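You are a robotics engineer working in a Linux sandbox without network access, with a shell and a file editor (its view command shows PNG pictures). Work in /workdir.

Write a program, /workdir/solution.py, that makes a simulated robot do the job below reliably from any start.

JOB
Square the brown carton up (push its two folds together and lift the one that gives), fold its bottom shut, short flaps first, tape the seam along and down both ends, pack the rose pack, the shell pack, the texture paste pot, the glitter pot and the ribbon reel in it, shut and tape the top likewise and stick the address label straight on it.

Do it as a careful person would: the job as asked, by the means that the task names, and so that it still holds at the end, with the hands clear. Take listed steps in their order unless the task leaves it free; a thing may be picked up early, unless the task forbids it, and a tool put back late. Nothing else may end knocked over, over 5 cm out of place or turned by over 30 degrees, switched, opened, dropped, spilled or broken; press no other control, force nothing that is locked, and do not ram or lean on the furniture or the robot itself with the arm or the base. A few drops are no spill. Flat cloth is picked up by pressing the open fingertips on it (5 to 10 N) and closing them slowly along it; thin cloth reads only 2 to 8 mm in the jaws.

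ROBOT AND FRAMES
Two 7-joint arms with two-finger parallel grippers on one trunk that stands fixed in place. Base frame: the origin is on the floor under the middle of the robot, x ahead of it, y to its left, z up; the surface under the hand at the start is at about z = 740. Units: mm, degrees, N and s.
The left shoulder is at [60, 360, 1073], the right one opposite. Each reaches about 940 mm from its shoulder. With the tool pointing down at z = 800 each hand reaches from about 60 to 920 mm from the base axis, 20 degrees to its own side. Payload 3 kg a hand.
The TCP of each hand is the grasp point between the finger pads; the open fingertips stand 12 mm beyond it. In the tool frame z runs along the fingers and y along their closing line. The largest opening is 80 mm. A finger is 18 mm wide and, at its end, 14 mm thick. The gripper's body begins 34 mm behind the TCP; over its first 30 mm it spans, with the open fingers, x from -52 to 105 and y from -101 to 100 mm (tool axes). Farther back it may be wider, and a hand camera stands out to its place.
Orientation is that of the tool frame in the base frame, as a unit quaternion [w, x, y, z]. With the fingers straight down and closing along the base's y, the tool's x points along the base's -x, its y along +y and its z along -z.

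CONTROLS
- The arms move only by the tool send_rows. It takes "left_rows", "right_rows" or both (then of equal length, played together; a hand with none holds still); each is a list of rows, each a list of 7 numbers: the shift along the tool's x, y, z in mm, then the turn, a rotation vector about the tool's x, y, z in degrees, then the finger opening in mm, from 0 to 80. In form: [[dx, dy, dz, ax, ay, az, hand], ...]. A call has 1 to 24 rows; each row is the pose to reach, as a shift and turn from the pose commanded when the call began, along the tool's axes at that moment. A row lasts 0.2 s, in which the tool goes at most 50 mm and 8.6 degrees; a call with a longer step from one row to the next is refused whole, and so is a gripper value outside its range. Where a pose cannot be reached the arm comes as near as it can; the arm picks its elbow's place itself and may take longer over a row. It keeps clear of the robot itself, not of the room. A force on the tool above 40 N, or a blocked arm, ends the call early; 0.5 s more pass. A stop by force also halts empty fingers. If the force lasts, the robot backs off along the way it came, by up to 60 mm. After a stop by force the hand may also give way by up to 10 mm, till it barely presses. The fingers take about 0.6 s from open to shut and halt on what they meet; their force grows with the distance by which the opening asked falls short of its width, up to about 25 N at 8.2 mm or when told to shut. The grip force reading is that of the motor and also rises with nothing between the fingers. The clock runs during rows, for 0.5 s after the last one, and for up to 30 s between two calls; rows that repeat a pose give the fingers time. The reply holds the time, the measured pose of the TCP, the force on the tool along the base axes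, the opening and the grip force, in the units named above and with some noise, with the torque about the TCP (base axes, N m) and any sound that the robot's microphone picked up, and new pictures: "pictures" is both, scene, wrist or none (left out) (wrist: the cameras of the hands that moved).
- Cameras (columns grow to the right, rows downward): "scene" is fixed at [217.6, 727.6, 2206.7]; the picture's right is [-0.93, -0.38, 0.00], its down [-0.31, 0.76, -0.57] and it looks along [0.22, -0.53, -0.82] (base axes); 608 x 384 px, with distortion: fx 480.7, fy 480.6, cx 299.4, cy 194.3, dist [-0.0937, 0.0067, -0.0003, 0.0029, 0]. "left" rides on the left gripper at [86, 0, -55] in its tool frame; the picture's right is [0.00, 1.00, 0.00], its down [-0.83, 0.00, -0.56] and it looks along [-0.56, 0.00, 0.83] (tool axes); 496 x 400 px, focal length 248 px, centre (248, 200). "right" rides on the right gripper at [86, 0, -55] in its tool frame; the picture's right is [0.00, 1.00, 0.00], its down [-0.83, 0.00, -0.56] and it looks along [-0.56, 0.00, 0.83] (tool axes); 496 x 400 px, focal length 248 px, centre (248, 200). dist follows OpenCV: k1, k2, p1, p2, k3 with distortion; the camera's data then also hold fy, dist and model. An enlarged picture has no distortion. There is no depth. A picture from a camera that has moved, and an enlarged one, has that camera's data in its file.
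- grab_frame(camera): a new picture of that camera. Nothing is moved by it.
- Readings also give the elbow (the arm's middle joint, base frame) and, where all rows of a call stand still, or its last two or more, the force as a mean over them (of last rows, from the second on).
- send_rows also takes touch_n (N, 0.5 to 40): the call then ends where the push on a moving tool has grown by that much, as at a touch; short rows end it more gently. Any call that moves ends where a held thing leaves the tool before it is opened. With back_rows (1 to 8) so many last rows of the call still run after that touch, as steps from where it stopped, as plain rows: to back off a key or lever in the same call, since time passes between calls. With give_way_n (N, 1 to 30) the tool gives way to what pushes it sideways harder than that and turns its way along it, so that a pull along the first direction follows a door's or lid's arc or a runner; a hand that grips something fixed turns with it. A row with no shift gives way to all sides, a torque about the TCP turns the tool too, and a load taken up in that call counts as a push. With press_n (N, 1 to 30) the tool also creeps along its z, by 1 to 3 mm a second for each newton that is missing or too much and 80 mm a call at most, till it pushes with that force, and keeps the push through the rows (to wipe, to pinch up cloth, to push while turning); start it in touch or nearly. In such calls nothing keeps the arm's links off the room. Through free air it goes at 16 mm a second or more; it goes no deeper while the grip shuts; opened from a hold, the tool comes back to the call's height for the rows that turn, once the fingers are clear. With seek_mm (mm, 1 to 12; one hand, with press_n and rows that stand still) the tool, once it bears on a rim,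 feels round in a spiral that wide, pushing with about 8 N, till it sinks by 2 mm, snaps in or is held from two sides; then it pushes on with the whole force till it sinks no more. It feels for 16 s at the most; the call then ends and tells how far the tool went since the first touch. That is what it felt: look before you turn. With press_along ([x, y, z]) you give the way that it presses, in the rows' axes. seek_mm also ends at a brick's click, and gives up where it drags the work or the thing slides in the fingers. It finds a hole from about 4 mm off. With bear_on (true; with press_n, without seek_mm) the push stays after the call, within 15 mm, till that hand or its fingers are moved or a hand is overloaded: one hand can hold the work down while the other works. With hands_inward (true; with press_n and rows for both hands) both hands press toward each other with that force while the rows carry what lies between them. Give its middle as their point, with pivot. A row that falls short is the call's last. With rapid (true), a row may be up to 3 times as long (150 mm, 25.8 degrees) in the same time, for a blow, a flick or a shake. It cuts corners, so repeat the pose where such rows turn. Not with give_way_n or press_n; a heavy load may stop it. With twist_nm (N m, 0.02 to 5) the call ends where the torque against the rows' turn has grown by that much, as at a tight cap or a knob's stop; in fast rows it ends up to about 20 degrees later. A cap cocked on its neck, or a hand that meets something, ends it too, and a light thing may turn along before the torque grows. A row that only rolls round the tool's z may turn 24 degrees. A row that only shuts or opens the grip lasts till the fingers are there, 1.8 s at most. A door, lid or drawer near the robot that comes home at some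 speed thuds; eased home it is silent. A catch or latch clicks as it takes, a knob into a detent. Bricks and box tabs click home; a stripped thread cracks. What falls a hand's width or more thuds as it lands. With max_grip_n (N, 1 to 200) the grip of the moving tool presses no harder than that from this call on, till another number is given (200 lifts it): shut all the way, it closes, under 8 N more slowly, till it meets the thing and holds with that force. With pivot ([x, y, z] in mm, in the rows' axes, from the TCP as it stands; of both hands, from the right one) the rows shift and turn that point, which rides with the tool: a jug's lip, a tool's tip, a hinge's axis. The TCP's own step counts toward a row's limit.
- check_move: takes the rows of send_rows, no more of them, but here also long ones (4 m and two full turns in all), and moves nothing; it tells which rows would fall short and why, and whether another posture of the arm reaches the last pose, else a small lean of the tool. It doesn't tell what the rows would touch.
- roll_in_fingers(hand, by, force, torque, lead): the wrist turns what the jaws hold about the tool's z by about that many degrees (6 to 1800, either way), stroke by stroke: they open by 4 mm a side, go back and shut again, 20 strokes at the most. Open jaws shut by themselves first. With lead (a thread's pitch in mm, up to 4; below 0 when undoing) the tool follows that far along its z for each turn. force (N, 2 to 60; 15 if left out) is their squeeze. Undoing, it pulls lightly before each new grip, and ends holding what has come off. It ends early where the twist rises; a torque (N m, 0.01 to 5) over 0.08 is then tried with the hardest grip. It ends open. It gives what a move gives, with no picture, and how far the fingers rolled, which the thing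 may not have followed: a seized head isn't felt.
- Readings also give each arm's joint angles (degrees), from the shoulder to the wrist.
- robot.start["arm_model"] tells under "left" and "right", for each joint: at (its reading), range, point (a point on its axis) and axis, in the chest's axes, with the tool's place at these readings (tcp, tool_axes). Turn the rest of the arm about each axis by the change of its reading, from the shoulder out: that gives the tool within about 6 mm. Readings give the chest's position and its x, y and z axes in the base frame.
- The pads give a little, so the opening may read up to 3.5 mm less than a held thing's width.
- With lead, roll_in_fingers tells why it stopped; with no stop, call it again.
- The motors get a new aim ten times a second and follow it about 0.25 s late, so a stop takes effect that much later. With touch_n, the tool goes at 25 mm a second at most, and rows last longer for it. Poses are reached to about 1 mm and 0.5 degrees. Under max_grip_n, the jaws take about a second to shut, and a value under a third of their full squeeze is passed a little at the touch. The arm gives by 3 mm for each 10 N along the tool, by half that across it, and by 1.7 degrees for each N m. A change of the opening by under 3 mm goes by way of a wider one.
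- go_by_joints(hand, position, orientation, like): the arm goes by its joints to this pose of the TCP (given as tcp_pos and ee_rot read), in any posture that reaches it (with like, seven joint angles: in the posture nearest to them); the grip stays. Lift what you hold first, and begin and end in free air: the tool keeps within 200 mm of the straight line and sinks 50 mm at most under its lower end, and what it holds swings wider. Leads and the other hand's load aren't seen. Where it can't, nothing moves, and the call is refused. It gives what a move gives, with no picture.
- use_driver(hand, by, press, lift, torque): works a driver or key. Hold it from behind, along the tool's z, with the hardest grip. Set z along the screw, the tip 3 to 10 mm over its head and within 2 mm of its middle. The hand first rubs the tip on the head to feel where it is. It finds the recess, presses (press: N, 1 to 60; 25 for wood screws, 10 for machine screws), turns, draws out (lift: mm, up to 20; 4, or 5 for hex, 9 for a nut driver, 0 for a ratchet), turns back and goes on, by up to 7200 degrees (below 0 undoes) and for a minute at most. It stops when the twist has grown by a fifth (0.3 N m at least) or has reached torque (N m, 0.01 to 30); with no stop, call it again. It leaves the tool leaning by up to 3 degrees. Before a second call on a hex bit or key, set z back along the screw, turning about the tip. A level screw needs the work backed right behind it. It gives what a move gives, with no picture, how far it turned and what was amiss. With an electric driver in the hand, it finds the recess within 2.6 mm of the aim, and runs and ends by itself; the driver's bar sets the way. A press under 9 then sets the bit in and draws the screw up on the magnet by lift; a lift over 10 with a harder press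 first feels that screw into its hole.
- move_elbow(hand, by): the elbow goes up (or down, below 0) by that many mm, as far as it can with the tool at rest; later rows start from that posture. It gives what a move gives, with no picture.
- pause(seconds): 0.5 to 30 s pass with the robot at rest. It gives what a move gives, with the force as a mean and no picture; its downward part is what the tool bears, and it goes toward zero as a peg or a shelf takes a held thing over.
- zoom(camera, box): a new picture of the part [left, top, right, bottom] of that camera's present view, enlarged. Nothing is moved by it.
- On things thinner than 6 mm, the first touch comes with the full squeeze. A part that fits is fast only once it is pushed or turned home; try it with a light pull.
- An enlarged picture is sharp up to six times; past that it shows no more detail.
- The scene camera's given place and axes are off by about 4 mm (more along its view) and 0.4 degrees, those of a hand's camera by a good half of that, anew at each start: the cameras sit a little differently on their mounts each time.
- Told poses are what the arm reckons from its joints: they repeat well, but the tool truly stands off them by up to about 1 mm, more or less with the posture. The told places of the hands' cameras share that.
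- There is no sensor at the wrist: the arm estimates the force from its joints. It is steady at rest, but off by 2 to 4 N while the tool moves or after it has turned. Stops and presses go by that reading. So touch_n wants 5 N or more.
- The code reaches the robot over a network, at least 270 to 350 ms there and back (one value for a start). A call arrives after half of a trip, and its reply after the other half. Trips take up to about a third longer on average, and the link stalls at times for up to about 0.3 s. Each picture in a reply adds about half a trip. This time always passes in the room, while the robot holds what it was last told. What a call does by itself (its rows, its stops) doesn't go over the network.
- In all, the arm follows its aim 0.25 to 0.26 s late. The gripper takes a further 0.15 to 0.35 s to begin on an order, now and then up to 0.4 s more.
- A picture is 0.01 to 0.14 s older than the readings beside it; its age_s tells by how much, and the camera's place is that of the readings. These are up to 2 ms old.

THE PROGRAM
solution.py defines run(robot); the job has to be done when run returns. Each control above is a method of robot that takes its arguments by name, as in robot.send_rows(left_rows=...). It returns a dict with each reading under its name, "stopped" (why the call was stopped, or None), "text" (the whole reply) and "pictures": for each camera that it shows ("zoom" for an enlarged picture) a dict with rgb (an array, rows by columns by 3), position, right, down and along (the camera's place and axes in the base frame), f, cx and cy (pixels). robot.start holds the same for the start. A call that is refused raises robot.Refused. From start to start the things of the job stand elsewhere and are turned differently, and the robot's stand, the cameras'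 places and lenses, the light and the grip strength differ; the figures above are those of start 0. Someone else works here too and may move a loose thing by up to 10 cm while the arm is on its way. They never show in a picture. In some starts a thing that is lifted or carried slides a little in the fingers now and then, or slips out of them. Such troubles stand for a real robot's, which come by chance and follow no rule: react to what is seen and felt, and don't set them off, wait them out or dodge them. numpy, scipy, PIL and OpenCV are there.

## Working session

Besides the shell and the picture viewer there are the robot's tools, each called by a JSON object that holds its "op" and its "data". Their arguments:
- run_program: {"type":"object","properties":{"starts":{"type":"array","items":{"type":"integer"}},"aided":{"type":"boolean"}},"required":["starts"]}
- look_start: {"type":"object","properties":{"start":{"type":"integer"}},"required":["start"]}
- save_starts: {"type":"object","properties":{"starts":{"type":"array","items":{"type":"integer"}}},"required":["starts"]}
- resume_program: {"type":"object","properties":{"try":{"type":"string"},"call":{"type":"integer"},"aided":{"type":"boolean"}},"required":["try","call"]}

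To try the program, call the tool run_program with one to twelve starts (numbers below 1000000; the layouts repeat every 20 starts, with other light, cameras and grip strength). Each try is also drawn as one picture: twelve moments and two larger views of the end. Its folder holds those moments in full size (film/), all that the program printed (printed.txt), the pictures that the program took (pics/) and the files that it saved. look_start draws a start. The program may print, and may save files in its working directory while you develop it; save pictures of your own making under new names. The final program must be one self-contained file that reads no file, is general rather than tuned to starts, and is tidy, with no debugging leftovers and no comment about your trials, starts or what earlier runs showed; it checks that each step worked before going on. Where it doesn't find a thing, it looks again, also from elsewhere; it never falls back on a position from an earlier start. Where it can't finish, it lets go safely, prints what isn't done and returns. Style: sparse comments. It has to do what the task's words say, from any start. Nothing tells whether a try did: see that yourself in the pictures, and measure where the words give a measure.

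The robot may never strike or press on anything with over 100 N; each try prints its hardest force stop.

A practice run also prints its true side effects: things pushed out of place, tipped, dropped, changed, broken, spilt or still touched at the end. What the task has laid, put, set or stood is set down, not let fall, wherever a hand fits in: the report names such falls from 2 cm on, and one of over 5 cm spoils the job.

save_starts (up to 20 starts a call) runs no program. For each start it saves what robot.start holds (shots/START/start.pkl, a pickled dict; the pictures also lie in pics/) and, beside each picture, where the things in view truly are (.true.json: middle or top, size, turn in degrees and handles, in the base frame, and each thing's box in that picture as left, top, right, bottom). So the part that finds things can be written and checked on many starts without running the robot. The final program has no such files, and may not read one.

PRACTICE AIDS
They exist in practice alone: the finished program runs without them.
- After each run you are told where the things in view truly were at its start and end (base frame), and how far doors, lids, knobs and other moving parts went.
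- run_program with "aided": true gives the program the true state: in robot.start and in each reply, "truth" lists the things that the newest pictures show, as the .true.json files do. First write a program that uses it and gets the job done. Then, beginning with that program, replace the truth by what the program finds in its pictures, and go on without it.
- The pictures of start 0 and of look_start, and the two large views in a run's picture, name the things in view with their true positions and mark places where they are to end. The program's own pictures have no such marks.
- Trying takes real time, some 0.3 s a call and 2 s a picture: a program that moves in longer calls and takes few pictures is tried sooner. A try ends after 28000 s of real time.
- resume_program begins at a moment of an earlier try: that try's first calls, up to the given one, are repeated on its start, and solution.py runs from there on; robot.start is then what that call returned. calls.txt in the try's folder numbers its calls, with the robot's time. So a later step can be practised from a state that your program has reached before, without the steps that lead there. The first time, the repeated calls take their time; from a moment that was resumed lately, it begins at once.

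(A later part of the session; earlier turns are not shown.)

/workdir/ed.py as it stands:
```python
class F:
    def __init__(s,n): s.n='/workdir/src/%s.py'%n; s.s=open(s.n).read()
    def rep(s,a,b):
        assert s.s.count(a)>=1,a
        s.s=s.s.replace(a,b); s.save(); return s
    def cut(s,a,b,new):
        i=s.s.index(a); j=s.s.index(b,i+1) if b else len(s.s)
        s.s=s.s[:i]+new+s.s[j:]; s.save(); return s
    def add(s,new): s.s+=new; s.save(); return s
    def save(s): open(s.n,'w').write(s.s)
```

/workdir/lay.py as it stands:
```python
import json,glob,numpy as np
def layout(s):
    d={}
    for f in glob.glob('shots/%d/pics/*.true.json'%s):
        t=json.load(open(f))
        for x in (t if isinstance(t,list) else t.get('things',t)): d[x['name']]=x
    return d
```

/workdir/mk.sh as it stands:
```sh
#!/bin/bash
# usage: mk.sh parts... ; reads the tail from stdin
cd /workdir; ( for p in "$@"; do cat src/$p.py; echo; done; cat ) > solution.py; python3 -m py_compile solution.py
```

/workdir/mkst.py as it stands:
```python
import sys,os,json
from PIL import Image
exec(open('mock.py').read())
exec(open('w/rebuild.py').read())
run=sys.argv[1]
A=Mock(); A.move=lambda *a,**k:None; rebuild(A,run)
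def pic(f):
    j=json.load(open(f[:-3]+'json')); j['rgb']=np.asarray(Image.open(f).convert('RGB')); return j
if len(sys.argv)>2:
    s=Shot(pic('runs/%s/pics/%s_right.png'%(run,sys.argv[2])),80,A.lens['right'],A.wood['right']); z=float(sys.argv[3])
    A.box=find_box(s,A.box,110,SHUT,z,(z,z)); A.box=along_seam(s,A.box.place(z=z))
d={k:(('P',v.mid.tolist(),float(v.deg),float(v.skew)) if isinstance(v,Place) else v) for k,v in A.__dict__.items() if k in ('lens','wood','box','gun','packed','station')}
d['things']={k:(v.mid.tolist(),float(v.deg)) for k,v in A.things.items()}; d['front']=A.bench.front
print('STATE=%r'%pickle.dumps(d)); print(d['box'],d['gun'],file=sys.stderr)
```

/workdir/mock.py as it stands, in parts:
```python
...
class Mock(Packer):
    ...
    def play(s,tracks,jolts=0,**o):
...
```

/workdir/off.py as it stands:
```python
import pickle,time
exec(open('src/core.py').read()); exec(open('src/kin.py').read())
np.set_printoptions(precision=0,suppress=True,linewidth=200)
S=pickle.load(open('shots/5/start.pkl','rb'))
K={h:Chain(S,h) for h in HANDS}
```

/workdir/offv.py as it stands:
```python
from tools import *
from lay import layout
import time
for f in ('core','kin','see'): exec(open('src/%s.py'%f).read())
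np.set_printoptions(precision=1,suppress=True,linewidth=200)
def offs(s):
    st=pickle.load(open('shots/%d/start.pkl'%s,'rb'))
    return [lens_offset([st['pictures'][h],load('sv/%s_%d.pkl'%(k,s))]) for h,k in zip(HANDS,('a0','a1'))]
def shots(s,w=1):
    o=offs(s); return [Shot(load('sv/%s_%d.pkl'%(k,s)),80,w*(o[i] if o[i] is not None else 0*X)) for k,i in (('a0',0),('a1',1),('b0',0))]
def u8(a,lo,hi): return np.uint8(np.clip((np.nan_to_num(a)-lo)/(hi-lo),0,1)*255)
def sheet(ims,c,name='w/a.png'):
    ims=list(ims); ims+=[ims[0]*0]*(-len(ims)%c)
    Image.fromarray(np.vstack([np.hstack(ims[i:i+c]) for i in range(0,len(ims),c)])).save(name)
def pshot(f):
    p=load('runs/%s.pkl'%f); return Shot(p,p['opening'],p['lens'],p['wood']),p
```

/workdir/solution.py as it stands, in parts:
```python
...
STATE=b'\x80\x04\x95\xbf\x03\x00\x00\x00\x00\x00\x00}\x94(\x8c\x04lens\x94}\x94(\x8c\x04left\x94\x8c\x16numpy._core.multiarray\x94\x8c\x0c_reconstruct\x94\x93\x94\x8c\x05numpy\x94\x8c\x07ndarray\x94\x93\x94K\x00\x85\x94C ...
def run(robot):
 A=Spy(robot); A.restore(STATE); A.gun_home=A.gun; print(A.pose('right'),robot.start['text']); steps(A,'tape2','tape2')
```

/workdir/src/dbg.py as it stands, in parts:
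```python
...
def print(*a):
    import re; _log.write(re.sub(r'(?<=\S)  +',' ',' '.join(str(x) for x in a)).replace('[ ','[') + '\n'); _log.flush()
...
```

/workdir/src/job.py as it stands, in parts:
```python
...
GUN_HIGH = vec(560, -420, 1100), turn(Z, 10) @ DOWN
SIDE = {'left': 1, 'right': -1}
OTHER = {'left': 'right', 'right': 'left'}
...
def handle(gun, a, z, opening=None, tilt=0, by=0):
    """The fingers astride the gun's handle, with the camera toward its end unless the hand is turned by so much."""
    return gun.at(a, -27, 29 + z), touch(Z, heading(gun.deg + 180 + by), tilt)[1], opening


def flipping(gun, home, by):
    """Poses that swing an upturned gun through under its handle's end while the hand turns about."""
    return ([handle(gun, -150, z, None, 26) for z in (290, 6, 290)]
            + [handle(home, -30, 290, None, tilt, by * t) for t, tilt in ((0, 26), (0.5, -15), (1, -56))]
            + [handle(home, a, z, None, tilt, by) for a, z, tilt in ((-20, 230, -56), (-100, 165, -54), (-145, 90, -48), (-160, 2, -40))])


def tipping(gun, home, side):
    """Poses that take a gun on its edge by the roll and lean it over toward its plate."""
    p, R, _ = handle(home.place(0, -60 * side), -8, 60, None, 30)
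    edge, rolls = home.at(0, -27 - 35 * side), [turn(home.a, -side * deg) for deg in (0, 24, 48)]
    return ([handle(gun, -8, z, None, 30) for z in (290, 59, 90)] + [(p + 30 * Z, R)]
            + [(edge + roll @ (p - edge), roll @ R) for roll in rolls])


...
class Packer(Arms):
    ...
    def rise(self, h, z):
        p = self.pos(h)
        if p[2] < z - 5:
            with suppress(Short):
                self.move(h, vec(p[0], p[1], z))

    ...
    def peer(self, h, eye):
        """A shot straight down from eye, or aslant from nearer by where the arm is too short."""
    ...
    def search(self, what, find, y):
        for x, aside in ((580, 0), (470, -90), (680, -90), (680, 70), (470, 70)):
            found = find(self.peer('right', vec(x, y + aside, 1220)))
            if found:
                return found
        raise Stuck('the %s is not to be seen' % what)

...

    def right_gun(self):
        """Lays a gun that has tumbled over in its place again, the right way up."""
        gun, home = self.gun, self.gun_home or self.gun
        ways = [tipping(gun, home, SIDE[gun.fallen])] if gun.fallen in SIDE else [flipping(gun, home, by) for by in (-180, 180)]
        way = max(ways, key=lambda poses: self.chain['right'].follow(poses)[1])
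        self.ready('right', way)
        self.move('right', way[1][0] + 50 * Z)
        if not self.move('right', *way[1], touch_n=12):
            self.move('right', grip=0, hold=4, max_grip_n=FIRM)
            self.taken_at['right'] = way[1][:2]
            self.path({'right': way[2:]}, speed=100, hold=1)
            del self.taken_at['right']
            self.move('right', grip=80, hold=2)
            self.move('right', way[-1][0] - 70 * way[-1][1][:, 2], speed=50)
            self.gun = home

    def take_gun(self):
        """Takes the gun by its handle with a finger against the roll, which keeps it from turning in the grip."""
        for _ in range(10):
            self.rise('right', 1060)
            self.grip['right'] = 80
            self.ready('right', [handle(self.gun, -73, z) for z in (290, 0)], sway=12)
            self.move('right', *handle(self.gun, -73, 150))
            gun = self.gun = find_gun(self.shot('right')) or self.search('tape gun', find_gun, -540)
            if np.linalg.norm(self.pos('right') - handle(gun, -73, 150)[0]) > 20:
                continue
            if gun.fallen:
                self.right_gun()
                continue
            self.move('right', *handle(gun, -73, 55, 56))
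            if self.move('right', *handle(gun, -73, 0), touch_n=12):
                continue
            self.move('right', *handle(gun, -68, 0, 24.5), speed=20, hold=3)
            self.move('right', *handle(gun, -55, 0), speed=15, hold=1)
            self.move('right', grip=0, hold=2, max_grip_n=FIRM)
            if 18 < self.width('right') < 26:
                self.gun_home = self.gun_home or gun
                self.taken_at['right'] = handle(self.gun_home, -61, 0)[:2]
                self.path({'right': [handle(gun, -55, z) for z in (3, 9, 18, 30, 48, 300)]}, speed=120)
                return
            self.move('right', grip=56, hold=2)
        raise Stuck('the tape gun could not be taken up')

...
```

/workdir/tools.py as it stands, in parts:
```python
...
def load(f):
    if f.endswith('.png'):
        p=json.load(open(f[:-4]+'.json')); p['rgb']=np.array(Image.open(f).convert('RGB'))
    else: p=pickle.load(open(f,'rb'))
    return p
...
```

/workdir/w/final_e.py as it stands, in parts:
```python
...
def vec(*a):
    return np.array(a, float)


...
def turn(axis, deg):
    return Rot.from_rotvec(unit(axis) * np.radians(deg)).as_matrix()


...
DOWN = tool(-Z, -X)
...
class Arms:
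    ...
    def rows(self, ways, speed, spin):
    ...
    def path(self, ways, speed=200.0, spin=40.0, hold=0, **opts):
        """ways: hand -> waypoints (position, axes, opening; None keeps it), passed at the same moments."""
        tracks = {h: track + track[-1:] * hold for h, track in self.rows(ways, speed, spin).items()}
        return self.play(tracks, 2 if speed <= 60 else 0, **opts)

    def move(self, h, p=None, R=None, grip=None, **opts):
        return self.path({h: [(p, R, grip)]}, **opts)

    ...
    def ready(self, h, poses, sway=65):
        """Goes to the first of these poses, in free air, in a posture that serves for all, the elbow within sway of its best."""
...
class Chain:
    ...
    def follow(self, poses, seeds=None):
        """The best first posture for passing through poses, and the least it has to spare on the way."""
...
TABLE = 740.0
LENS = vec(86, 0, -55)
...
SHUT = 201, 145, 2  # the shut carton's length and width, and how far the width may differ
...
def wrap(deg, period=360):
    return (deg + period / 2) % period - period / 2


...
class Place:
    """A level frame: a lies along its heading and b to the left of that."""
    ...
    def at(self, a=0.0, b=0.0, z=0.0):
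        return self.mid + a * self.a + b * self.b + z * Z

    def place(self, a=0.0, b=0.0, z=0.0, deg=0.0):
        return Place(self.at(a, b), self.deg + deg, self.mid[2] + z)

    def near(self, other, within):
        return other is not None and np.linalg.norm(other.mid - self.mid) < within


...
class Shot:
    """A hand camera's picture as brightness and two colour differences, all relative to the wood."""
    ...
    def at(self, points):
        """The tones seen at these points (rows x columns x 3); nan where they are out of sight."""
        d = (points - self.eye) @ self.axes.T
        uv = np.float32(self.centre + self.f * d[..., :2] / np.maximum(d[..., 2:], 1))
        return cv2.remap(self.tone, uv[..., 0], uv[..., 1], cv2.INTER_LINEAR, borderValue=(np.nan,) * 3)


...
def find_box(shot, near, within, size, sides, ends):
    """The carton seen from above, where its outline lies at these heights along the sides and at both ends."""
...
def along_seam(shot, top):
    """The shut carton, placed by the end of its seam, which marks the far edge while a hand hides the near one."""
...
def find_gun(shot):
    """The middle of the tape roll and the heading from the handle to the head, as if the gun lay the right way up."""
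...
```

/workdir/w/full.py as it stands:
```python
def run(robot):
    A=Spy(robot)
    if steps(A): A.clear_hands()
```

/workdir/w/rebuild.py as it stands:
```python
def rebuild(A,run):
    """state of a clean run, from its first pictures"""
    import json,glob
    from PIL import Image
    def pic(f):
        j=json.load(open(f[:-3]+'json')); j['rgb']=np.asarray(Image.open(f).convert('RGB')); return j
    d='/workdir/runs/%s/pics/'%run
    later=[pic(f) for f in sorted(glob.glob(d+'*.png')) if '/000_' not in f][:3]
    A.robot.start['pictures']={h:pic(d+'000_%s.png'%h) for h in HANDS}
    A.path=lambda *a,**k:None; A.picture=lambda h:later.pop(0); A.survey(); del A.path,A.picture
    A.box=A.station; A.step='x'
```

```bash
cd /workdir; cp src/job.py w/job_e.py; python3 - <<'E'
from ed import F
F('core').rep('''        tracks = {h: track + track[-1:] * hold for h, track in self.rows(ways, speed, spin).items()}
        return self.play(tracks, 2 if speed <= 60 else 0, **opts)
''','''        tracks = self.rows(ways, speed, spin)
        gentle = speed <= 60 or all(len(track) == 1 for track in tracks.values())
        return self.play({h: track + track[-1:] * hold for h, track in tracks.items()}, 2 if gentle else 0, **opts)
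''')
j=F('job')
j.rep('''def flipping(gun, home, by):''','''def dragging(gun, goal, lean, by):
    """Poses that drag a gun to goal by its handle, the wrist leaning toward the shoulder for a longer reach."""
    tip = turn(np.cross(gun.mid - RIGHT_SHOULDER, Z), lean)
    poses = [handle(place, -85, z, None, 0, by) for place, z in ((gun, 260), (gun, 3), (gun, 12), (goal, 12), (goal, 3))]
    return [(p, tip @ R) for p, R, _ in poses]


def flipping(gun, home, by):''')
j.rep("SIDE = {","RIGHT_SHOULDER = vec(60, -360, 1073)\nSIDE = {")
j.cut('    def right_gun(self):',"        self.ready('right', way)",'''    def right_gun(self):
        """Brings a gun that has tumbled over or lies too far away one step nearer to lying handy."""
        gun, home = self.gun, self.gun_home or self.gun
        goal = Place((min(home.mid[0], 660), max(home.mid[1], -660)), 10, TABLE)
        if gun.fallen in SIDE:
            ways = [tipping(gun, goal, SIDE[gun.fallen])]
        elif gun.fallen and all(goal.place(a).near(gun.place(a), 50) for a in (0, -150)):
            ways = [flipping(gun, goal, by) for by in (-180, 180)]
        else:
            goal = Place(goal.mid, gun.deg + np.clip(wrap(goal.deg - gun.deg), -110, 110), TABLE)
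            ways = [dragging(gun, goal, lean, by) for lean in (0, 13, 26) for by in (0, 180)]
        way = max(ways, key=lambda poses: min(self.chain['right'].follow(poses)[1], 20))
''')
j.rep("            self.gun = home\n","            self.gun = goal\n")
j.cut('    def take_gun(self):',"            self.move('right', *handle(gun, -73, 55, 56))",'''    def lies_handy(self, gun):
        return not gun.fallen and self.chain['right'].follow([handle(gun, -55, z) for z in (300, 0)])[1] > 0

    def see_gun(self):
        """Looks at the gun, from just over its handle where it lies handy, and tells whether it has stayed in its place."""
        last = self.gun
        if self.lies_handy(last):
            self.rise('right', 1060)
            self.grip['right'] = 80
            self.ready('right', [handle(last, -73, z) for z in (290, 0)], sway=12)
            self.move('right', *handle(last, -73, 150))
            shot = self.shot('right')
        else:
            shot = self.peer('right', last.at(-50, -27, 380))
        self.gun = find_gun(shot) or self.search('tape gun', find_gun, -540)
        return last.place(-73, -27).near(self.gun.place(-73, -27), 20)

    def take_gun(self):
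        """Takes the gun by its handle with a finger against the roll, which keeps it from turning in the grip."""
        for _ in range(14):
            if not self.see_gun():
                continue
            gun = self.gun
            if not self.lies_handy(gun):
                self.right_gun()
                continue
''')
E
cat > w/t.py <<'E'
exec(open('mock.py').read())
A=Mock()
G=pickle.load(open('w/guns.pkl','rb'))
f=lambda w:round(A.chain['right'].follow(w)[1])
print([f([handle(Place(*G[n][0],TABLE),-55,z) for z in (300,0)]) for n in range(20)])
print(f([handle(Place((787,-640),34,TABLE),-55,z) for z in (300,0)]))
for g,h in ((Place((818,-697),51,TABLE),(660,-640)),(Place((460,-655),108,TABLE),(581,-544)),(Place((880,-700),0,TABLE),(660,-640)),(Place((700,-700),170,TABLE),(660,-640)),(Place((700,-600),-100,TABLE),(660,-640))):
    goal=Place(h,g.deg+np.clip(wrap(10-g.deg),-110,110),TABLE)
    print([f(dragging(g,goal,l,b)) for l in (0,13,26) for b in (0,180)], [f([(g.at(-50,-27,380)-back*X-turn(Y,lean)@DOWN@LENS,turn(Y,lean)@DOWN)]) for lean,back in ((24, 0), (14, 55), (4, 115), (-6, 185))])
E
python3 - < w/t.py; ls runs/109_start418/pics/*.png | tail -5
```

```text
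[13, 39, 43, 4, 33, 40, 24, 45, 44, 43, 41, 33, 35, 34, 42, 40, 36, 44, 10, 41]
7
[-37, -34, 1, 1, 17, 16] [-63, -41, -16, 17]
[38, 17, 31, 27, 29, 30] [31, 39, 46, 40]
[-11, -10, 12, 11, 21, 19] [-65, -48, -21, 15]
[-4, -4, 18, 18, 24, 25] [-45, -19, 16, 32]
[32, 19, 31, 25, 24, 26] [-4, 24, 36, 46]
runs/109_start418/pics/410_right.png
runs/109_start418/pics/414_right.png
runs/109_start418/pics/426_right.png
runs/109_start418/pics/430_right.png
runs/109_start418/pics/440_right.png
```

```bash
cd /workdir; cat > w/t.py <<'E'
import json
from offv import *
def pic(f):
    j=json.load(open(f[:-3]+'json')); j['rgb']=np.asarray(Image.open(f).convert('RGB')); return j
exec(open('w/s418.txt').read()); d=pickle.loads(STATE); print(d['station'],d['wood'])
ims=[]
for k in ('410','414','426'):
    p=pic('runs/109_start418/pics/%s_right.png'%k); ims.append(p['rgb'])
    s=Shot(p,80,d['lens']['right'],d['wood']['right']); print(s.eye)
st=Place(d['station'][1],d['station'][2],740)
b=find_box(s,st,110,SHUT,104.9,(104.9,)*2); print(b.mid,b.deg,b.fit,along_seam(s,b.place(z=104.9)).mid)
sheet(ims,3)
E
python3 - < w/t.py; grep -n grab runs/109_start418/calls.txt | tail -6
```

```text
('P', [607.0, -264.0, 740.0], 9.742857142857144, 0.0) {'left': array([ 0.2, -0.3], dtype=float32), 'right': array([ 0.2, -0.3], dtype=float32)}
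[ 663.1 -700.1  970.2]
[ 641.2 -655.6  971. ]
[ 660.  -698.4  970.9]
347:347 841.7 s grab_frame
357:357 863.8 s grab_frame
361:361 869.3 s grab_frame
372:372 895.0 s grab_frame
376:376 900.8 s grab_frame
386:386 921.0 s grab_frameTraceback (most recent call last):
  File "<stdin>", line 11, in <module>
AttributeError: 'NoneType' object has no attribute 'mid'
```

View /workdir/w/a.png

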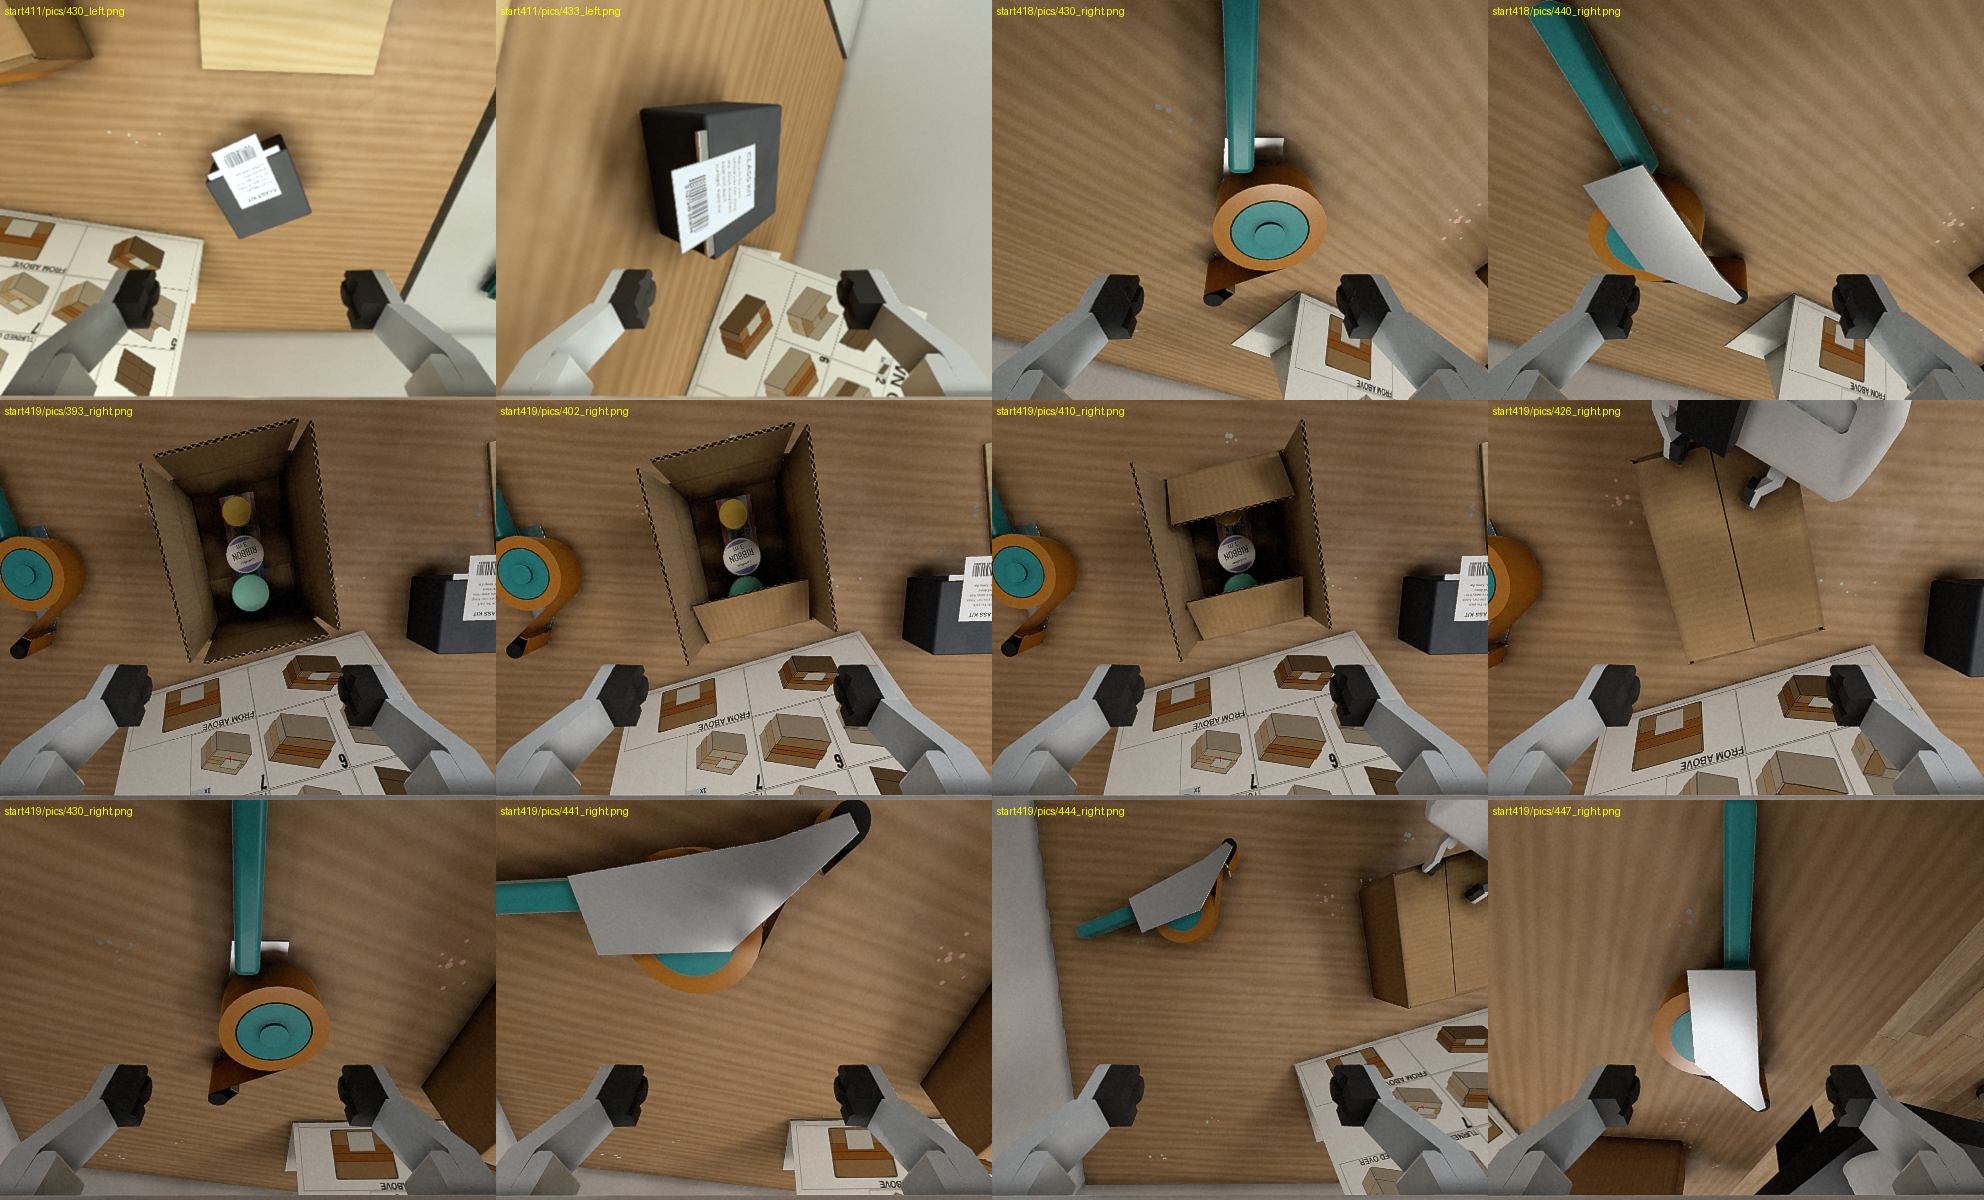

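```bash
cd /workdir; sed -n 325,392p runs/109_start418/calls.txt | awk '{printf "%s:%s:%s ",$1,$2,substr($4,1,2)}'; python3 - <<E
from PIL import Image,ImageDraw
import glob,json
fs=sorted(glob.glob('runs/109_start418/pics/*.png'))
fs=[f for f in fs if json.load(open(f[:-3]+'json'))['position'][1]<-550 or abs(json.load(open(f[:-3]+'json'))['along'][1])>.7 or f==fs[-7]][-12:]
W=Image.new('RGB',(330*6,533))
for i,f in enumerate(fs):
    im=Image.open(f).convert('RGB').resize((330,266)); ImageDraw.Draw(im).text((5,5),f[9:],fill=(255,255,0)); W.paste(im,(330*(i%6),266*(i//6)))
W.save('w/a.png')
E
grep -h -B1 "left the tool" runs/0[6-9]*/log.txt runs/10*/log.txt | grep "^  \. " | awk '{print $4}' | sed 's/:.*//' | sort | uniq -c | sort -rn | head -20; grep -h "in hand" runs/0[6-9]*/log.txt runs/10*/log.txt | awk '{print int($NF)}' | sort -n | uniq -c | tr '\n' ' '
```

```text
325:788.4:se 326:789.8:se 327:793.6:se 328:793.9:gr 329:799.0:se 330:800.6:se 331:804.7:se 332:805.9:se 333:807.9:se 334:812.6:se 335:815.8:se 336:820.0:se 337:822.6:se 338:825.0:se 339:827.4:se 340:829.2:se 341:830.2:se 342:834.5:se 343:834.8:gr 344:836.6:se 345:839.6:se 346:841.4:se 347:841.7:gr 348:843.4:se 349:846.5:se 350:848.3:se 351:850.3:se 352:852.1:se 353:856.3:se 354:859.0:se 355:861.7:se 356:863.4:se 357:863.8:gr 358:865.6:se 359:867.4:go 360:869.0:se 361:869.3:gr 362:872.0:go 363:873.9:se 364:876.7:se 365:878.9:se 366:883.8:se 367:885.6:se 368:887.8:se 369:889.9:se 370:893.1:go 371:894.7:se 372:895.0:gr 373:897.0:se 374:898.8:se 375:900.4:se 376:900.8:gr 377:902.6:se 378:905.6:se 379:907.4:se 380:909.5:se 381:912.0:se 382:915.7:se 383:917.7:se 384:919.0:go 385:920.7:se 386:921.0:gr 387:923.0:se 388:924.7:se 389:927.2:se 390:931.3:se 391:934.1:go 392:938.5:go      10 pack/take
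      8 tape/use_gun/take_gun
      3 pack/stow
      1 use_gun/take_gun/flip_gun
      1 tape/use_gun/put_back
      1 pack/stow/stow
      1 19       2 20       5 21       4 22       3 24       2 25       7 26       6 27       7 28       4 29       6 30      13 31       2 32       6 33       8 34       9 35       7 36       4 37       2 38       4 39      13 40       6 41       5 42       4 43       6 44 
```

View /workdir/w/a.png

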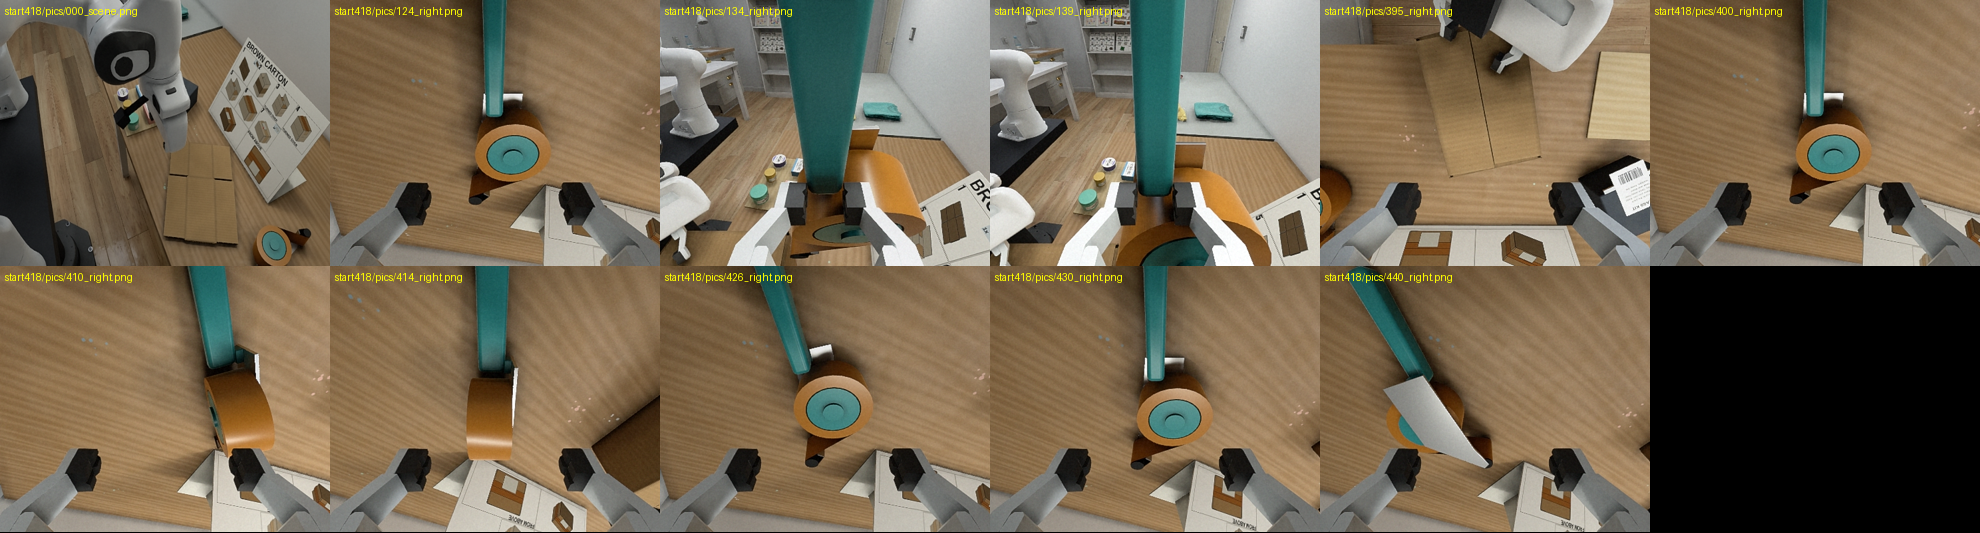

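```bash
cd /workdir; python3 - <<'E'
from ed import F
j=F('job')
j.rep('''                self.path({'right': [handle(gun, -55, z) for z in (3, 9, 18, 30, 48, 300)]}, speed=120)
''','''                aloft = np.minimum(handle(gun, -55, 300)[0], (660, np.inf, np.inf))
                self.path({'right': [handle(gun, -55, z) for z in (3, 9, 18, 30, 48)] + [(aloft,)]}, speed=120)
''')
j.rep('''        rolled = False
        for _ in range(4):''','''        rolled = False
        for _ in range(7):''')
E
python3 - 109_start418 395 104.9 < mkst.py > w/s418.txt
(cat w/s418.txt; echo "def run(robot):
 A=Spy(robot); A.restore(STATE); A.gun_home=A.gun; A.gun=Place((787,-640),34,TABLE); print(A.last['right_grip_force']); steps(A,'tape2','tape2')") | ./mk.sh core kin see job dbg spy
```

```text
('P', [604.5360570910295, -264.4230665920799, 740.0], 9.742857142857144, 0.0) ('P', [794.75, -617.75, 740.0], 20.136302947998047, 0.0)
```

{"op": "resume_program", "data": {"try": "109_start418", "call": 383, "aided": true}}

```text
start 418: the program ran to its end; ended at 1091 s after 67 calls; force stops 0; side effects: none; picture: runs/112_start418/film.png
truly, at the start (base frame, mm): brown carton middle [730.0, -287.0, 742.0], turned -120.0 degrees; rose pack middle [643.0, 4.0, 761.0], turned 88.0 degrees; brown carton inside top [691.0, -265.0, 813.0], turned -120.0 degrees; shell pack middle [648.0, 124.0, 759.0], turned 88.0 degrees; texture paste pot middle [553.0, -13.0, 766.0], turned 88.0 degrees; glitter pot middle [556.0, 67.0, 765.0], turned 88.0 degrees; ribbon reel middle [559.0, 147.0, 759.0], turned 88.0 degrees; address label middle [756.0, -3.0, 815.0], turned -62.0 degrees; order board middle [601.0, 66.0, 743.0], turned 88.0 degrees; brown carton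 back bottom flap middle [586.0, -366.0, 751.0], turned to 0.0 degrees (shut 90.0, open 0.0); brown carton right bottom flap middle [574.0, -394.0, 744.0], turned to -0.0 degrees (shut 90.0, open 0.0); brown carton back wall middle [661.0, -409.0, 751.0], turned to 178.0 degrees (shut 90.0, open 0.0); brown carton right wall middle [646.0, -435.0, 744.0], turned to 2.0 degrees (shut 90.0, open 0.0); label feeder middle [790.0, 15.0, 777.0], turned -62.0 degrees; brown carton front bottom flap middle [655.0, -244.0, 742.0], turned to 0.0 degrees (shut 90.0, open 0.0); brown carton left bottom flap middle [673.0, -220.0, 748.0], turned to 0.0 degrees (shut 90.0, open 0.0)
truly, at the end (base frame, mm): brown carton middle [625.0, -337.0, 792.0], turned -168.0 degrees; rose pack middle [564.0, -280.0, 762.0], turned -169.0 degrees; shell pack middle [652.0, -258.0, 760.0], turned -168.0 degrees; texture paste pot middle [661.0, -257.0, 793.0], turned 146.0 degrees; glitter pot middle [550.0, -281.0, 796.0], turned 39.0 degrees; ribbon reel middle [594.0, -271.0, 790.0], turned -94.0 degrees; address label middle [756.0, -3.0, 815.0], turned -62.0 degrees; brown carton left top flap middle [673.0, -256.0, 839.0], turned to 89.9 degrees (shut 90.0, open 0.0); brown carton left wall middle [707.0, -247.0, 792.0], turned to 87.6 degrees (shut 90.0, open 0.0); brown carton front top flap middle [618.0, -302.0, 843.0], turned to 90.3 degrees (shut 90.0, open 0.0); brown carton back top flap middle [597.0, -233.0, 843.0], turned to 90.3 degrees (shut 90.0, open 0.0); carton leaflet middle [985.0, -286.0, 873.0], turned -90.0 degrees; brown carton left bottom flap middle [673.0, -256.0, 745.0], turned to 89.7 degrees (shut 90.0, open 0.0); brown carton back wall middle [590.0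, -198.0, 792.0], turned to 92.4 degrees (shut 90.0, open 0.0); brown carton right top flap middle [542.0, -280.0, 839.0], turned to 89.9 degrees (shut 90.0, open 0.0); brown carton front bottom flap middle [618.0, -302.0, 742.0], turned to 90.0 degrees (shut 90.0, open 0.0)
truly, parts that move: brown carton back bottom flap turns from 90 (shut) to 0 (open) degrees: 0 at the start, -1.5 to 90.3 on the way, 90 at the end; brown carton right bottom flap turns from 90 (shut) to 0 (open) degrees: -0 at the start, -0 to 112.3 on the way, 89.7 at the end; brown carton back wall turns from 90 (shut) to 0 (open) degrees: 178 at the start, 45 to 178 on the way, 92.4 at the end; brown carton right wall turns from 90 (shut) to 0 (open) degrees: 2 at the start, 2 to 135 on the way, 87.6 at the end; brown carton front bottom flap turns from 90 (shut) to 0 (open) degrees: 0 at the start, -0.9 to 90.3 on the way, 90 at the end; brown carton left bottom flap turns from 90 (shut) to 0 (open) degrees: 0 at the start, 0 to 113.7 on the way, 89.7 at the end; brown carton back top flap turns from 90 (shut) to 0 (open) degrees: 0 at the start, -97.5 to 90.3 on the way, 90.3 at the end; brown carton left wall turns from 90 (shut) to 0 (open) degrees: 2 at the start, 2 to 135 on the way, 87.6 at the end
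```

```bash
cd /workdir; cut -c1-170 runs/112_start418/log.txt | head -70
```

```text
30.7
  . 1 t919 see_gun/ready/jump:163 JUMP | r [742 -703 1060] F[0 2 0] w0.0 ## r[-27 46 0 51 0 83 -61]526
  . 2 t921 use_gun/take_gun/see_gun:1084 | r [741 -704 919] F[-1 2 0] w80.0 ## r[-26 49 0 66 0 65 -60]386
  p1 right tape/use_gun/take_gun/see_gun
  . 4 t923 see_gun/peer/rise:757 | r [740 -704 1060] F[-1 2 1] w80.0 ## r[-26 46 0 52 0 82 -60]526
  . 5 t925 peer/ready/jump:163 JUMP | r [713 -753 1075] F[1 3 0] w80.0 ## r[-33 39 3 62 2 74 -32]532
  p2 right tape/use_gun/take_gun/see_gun
  . 7 t929 take_gun/right_gun/ready:180 | r [783 -784 1029] F[-2 3 2] w80.0 ## r[-38 45 11 66 -6 43 -80]437
  . 8 t931 use_gun/take_gun/right_gun:1064 | r [783 -783 822] F[-1 3 1] w80.0 ## r[-37 63 9 66 -8 26 -80]229
  . 9 t934 use_gun/take_gun/right_gun:1065 | r [784 -783 775] F[-2 0 3] w79.8 ## r[-36 69 8 61 -8 24 -80]182
  . 10 t936 use_gun/take_gun/right_gun:1066 | r [784 -783 777] F[-1 -1 4] w23.9 ## r[-36 69 8 62 -8 24 -80]185
  . 11 t940 use_gun/take_gun/right_gun:1068 | r [582 -658 778] F[0 0 10] w21.9 ## r[-36 37 7 128 8 -10 -50]187
  . 12 t942 use_gun/take_gun/right_gun:1070 | r [581 -659 777] F[1 -1 -1] w80.0 ## r[-36 37 7 128 8 -10 -50]187
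  . 13 t945 use_gun/take_gun/right_gun:1071 | r [553 -646 834] F[2 -1 -2] w80.0 ## r[-39 25 10 138 8 -8 -49]243
  . 14 t947 take_gun/see_gun/rise:757 | r [553 -646 1060] F[1 1 0] w80.0 ## r[-39 -5 9 135 8 24 -46]468
  . 15 t949 take_gun/see_gun/ready:180 | r [593 -657 1059] F[0 0 -2] w80.0 ## r[-38 11 10 106 -2 63 -38]526
  . 16 t951 use_gun/take_gun/see_gun:1084 | r [593 -656 920] F[2 -1 -1] w80.0 ## r[-37 22 8 113 -4 46 -37]386
  p3 right tape/use_gun/take_gun/see_gun
  . 18 t954 take_gun/right_gun/ready:180 | r [521 -671 1059] F[2 0 -1] w80.0 ## r[-47 -5 10 131 32 39 -68]491
  . 19 t956 use_gun/take_gun/right_gun:1064 | r [521 -673 825] F[0 -1 0] w80.0 ## r[-53 25 21 131 57 11 -99]277
  . 20 t958 use_gun/take_gun/right_gun:1065 | r [521 -672 775] F[0 1 2] w80.0 ## r[-56 34 25 127 62 5 -107]231
  . 21 t961 use_gun/take_gun/right_gun:1066 | r [521 -672 775] F[0 1 2] w21.9 ## r[-56 34 25 127 62 5 -107]232
  . 22 t967 use_gun/take_gun/right_gun:1068 | r [634 -650 1058] F[2 -1 -5] w21.9 ## r[-38 10 10 112 13 44 -25]495
  . 23 t973 use_gun/take_gun/right_gun:1068 | r [638 -649 1043] F[7 0 -6] w21.9 ## r[-34 9 4 122 88 31 67]446
  . 24 t977 use_gun/take_gun/right_gun:1068 | r [507 -674 773] F[6 -1 2] w21.6 ## r[-40 31 2 127 106 29 31]236
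  . 25 t980 use_gun/take_gun/right_gun:1070 | r [506 -673 773] F[6 -1 -1] w80.0 ## r[-40 31 2 127 107 29 30]237
  . 26 t983 use_gun/take_gun/right_gun:1071 | r [462 -681 824] F[7 0 -3] w80.0 ## r[-42 20 0 136 95 30 40]286
  . 27 t985 take_gun/see_gun/rise:757 | r [462 -681 1060] F[7 -1 -2] w80.0 ## r[-42 -12 -3 141 54 39 86]483
  . 28 t987 take_gun/see_gun/ready:180 | r [492 -676 1059] F[7 0 -2] w80.0 ## r[-114 -39 71 139 84 50 119]477
   note: right hand out of reach, approached as far as the arm can: row 6 (row 6: joint 7 at its end (1 is at the shoulder); short by 4.0 mm and 6.0 degrees)
  . 29 t992 see_gun/ready/jump:163 JUMP | r [593 -657 1059] F[1 0 0] w80.0 ## r[-23 11 -6 106 1 63 -40]525
  . 30 t994 use_gun/take_gun/see_gun:1084 | r [592 -657 919] F[1 1 0] w80.0 ## r[-24 21 -6 113 3 46 -41]387
  p4 right tape/use_gun/take_gun/see_gun
  . 32 t996 tape/use_gun/take_gun:1100 | r [604 -660 824] F[1 1 -1] w55.9 ## r[-24 33 -5 111 5 36 -41]291
  . 33 t999 tape/use_gun/take_gun:1101 | r [604 -659 769] F[0 0 2] w55.9 ## r[-24 40 -5 110 7 31 -42]236
  . 34 t1001 tape/use_gun/take_gun:1103 | r [609 -658 769] F[-1 0 0] w23.9 ## r[-23 40 -5 108 7 32 -42]236
  . 35 t1003 tape/use_gun/take_gun:1104 | r [621 -656 769] F[-3 -1 1] w23.9 ## r[-23 42 -5 106 7 33 -41]236
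  . 36 t1004 tape/use_gun/take_gun:1105 | r [622 -656 769] F[-1 0 1] w21.9 ## r[-23 42 -5 106 7 33 -42]235
  . 37 t1008 tape/use_gun/take_gun:1110 | r [621 -657 1069] F[0 0 -4] w21.9 ## r[-21 16 -8 98 2 67 -38]536
  . 38 t1014 tape/use_gun/roll_tape:1160 | r [753 -280 1092] F[2 -3 -8] w21.9 ## r[-16 47 6 70 77 107 54]390
  . 39 t1016 tape/use_gun/roll_tape:1160 | r [773 -256 1069] F[4 -2 -8] w21.9 ## r[-14 52 7 65 77 104 63]368
  p5 right tape/use_gun/roll_tape
    in hand (np.float64(1.1260678298842786), np.float64(-0.974879238097941)) (array([-28.4, 17. , -0.6]), 91) grip 40.1
  . 41 t1018 use_gun/roll_tape/roll:1157 | r [763 -236 957] F[1 -3 -6] w21.9 ## r[-12 59 7 67 74 101 54]272
  . 42 t1022 use_gun/roll_tape/roll:1157 | r [739 -240 1006] F[10 -1 -9] w22.3 heard: rip, snap, rip## r[-12 49 5 77 75 102 51]321
  . 43 t1026 use_gun/roll_tape/roll:1157 | r [639 -258 1031] F[3 -5 -7] w21.9 ## r[-16 30 5 104 73 102 14]358
  . 44 t1028 tape/use_gun/roll_tape:1182 | r [639 -257 1020] F[-1 0 -1] w21.9 heard: rip## r[-16 31 5 104 73 102 13]347
  . 45 t1030 use_gun/roll_tape/roll:1157 | r [601 -265 1019] F[1 3 5] w21.9 heard: rip## r[-17 26 5 112 72 102 9]349
  . 46 t1033 tape/use_gun/roll_tape:1187 | l [593 -205 860] F[-1 2 4] w59.6 ## l[12 56 38 93 -7 10 -44]240
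  . 47 t1036 use_gun/roll_tape/bear:158 | l [593 -205 859] F[-3 4 16] w59.6 ## l[12 56 39 93 -7 10 -45]238
  . 48 t1041 use_gun/roll_tape/roll:1157 | r [384 -302 984] F[0 2 -4] w21.9 heard: rip, rip, rip## r[-24 6 -1 148 59 103 -31]329
  . 49 t1043 use_gun/roll_tape/roll:1157 | r [354 -307 952] F[-2 0 -2] w21.9 ## r[-25 9 -2 151 56 101 -46]297
  . 50 t1047 use_gun/roll_tape/roll:1157 | r [369 -304 910] F[-8 -1 -1] w22.3 heard: rip, rip, snap, rip## r[-24 18 -1 147 57 98 -48]257
  . 51 t1051 use_gun/roll_tape/roll:1157 | r [408 -298 1084] F[0 2 -5] w22.1 heard: snap## r[-22 -6 -2 145 63 110 6]418
  . 52 t1053 tape/use_gun:1141 | l [587 -166 990] F[2 1 -1] w59.8 ## l[0 40 49 103 -3 18 -44]369
  . 53 t1054 use_gun/park/rise:757 | l [588 -166 1061] F[-1 2 0] w59.8 ## l[-2 34 52 101 -1 26 -42]440
  . 54 t1058 use_gun/park/ready:180 | l [410 358 1126] F[1 2 1] w59.8 ## l[-41 -46 33 144 23 78 -21]593
  . 55 t1060 park/ready/jump:163 JUMP | l [410 360 1120] F[0 1 2] w59.8 ## l[0 -38 0 147 0 71 0]586
  . 56 t1065 tape/use_gun:1143 | r [561 -421 1100] F[-2 5 0] w21.9 ## r[-5 -8 -1 124 0 65 -16]568
  . 57 t1069 use_gun/put_back/ready:180 | r [747 -666 1058] F[-3 5 -1] w21.9 ## r[-20 42 -8 58 5 80 -46]526
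  . 58 t1071 tape/use_gun/put_back:1045 | r [746 -664 794] F[-4 5 0] w21.9 ## r[-20 58 -6 71 6 52 -47]262
  . 59 t1074 tape/use_gun/put_back:1046 | r [747 -664 769] F[-1 -1 -2] w21.9 ## r[-21 60 -5 70 7 49 -47]235
  . 60 t1076 tape/use_gun/put_back:1048 | r [746 -664 768] F[0 -1 -1] w46.9 ## r[-20 60 -5 69 6 51 -47]236
  . 61 t1078 tape/use_gun/put_back:1049 | r [752 -662 1019] F[0 0 -1] w46.9 ## r[-20 43 -6 62 4 75 -45]487
  . 62 t1082 see_box/peer/ready:180 | r [666 -262 1000] F[1 0 -3] w79.8 ## r[9 32 -1 82 3 92 7]484
  p6 right tape/see_box/see_box
     f0.88 true [608. -268. 792.] az -168 up -1.00 th 88 lb=90 kt=90 lt=90 rt=90 ft=90 ERR [-0.8 -0.4] 0.1 skew 2.0
  . 64 t1085 <genexpr>/see_tape/ready:180 | r [435 -302 1002] F[1 0 -2] w79.8 ## r[9 -18 0 147 0 61 -2]481
  p7 right tape/<genexpr>/see_tape
  . 66 t1090 see_tape/ready/jump:163 JUMP | r [778 -232 1002] F[-5 -2 0] w79.8 ## r[10 30 0 88 0 51 -182]451
```

```bash
cd /workdir; ./mk.sh core kin see job main </dev/null; cp solution.py w/final_f.py; ./mk.sh core kin see job dbg spy < w/full.py; cat sum.sh
```

```text
#!/bin/bash
# usage: sum.sh n  (last n runs)
cd /workdir; for d in $(ls runs | tail -$1); do echo "## $d $(grep '^==' runs/$d/log.txt | tail -1)"; grep -B1 "note:" runs/$d/log.txt | grep -v '^--' | sed 's/##.*//' | cut -c1-150; grep "FAILED\|in hand" runs/$d/log.txt | sed 's/np.float64//g; s/\(\.[0-9]\)[0-9]*/\1/g' | cut -c1-200; done
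```

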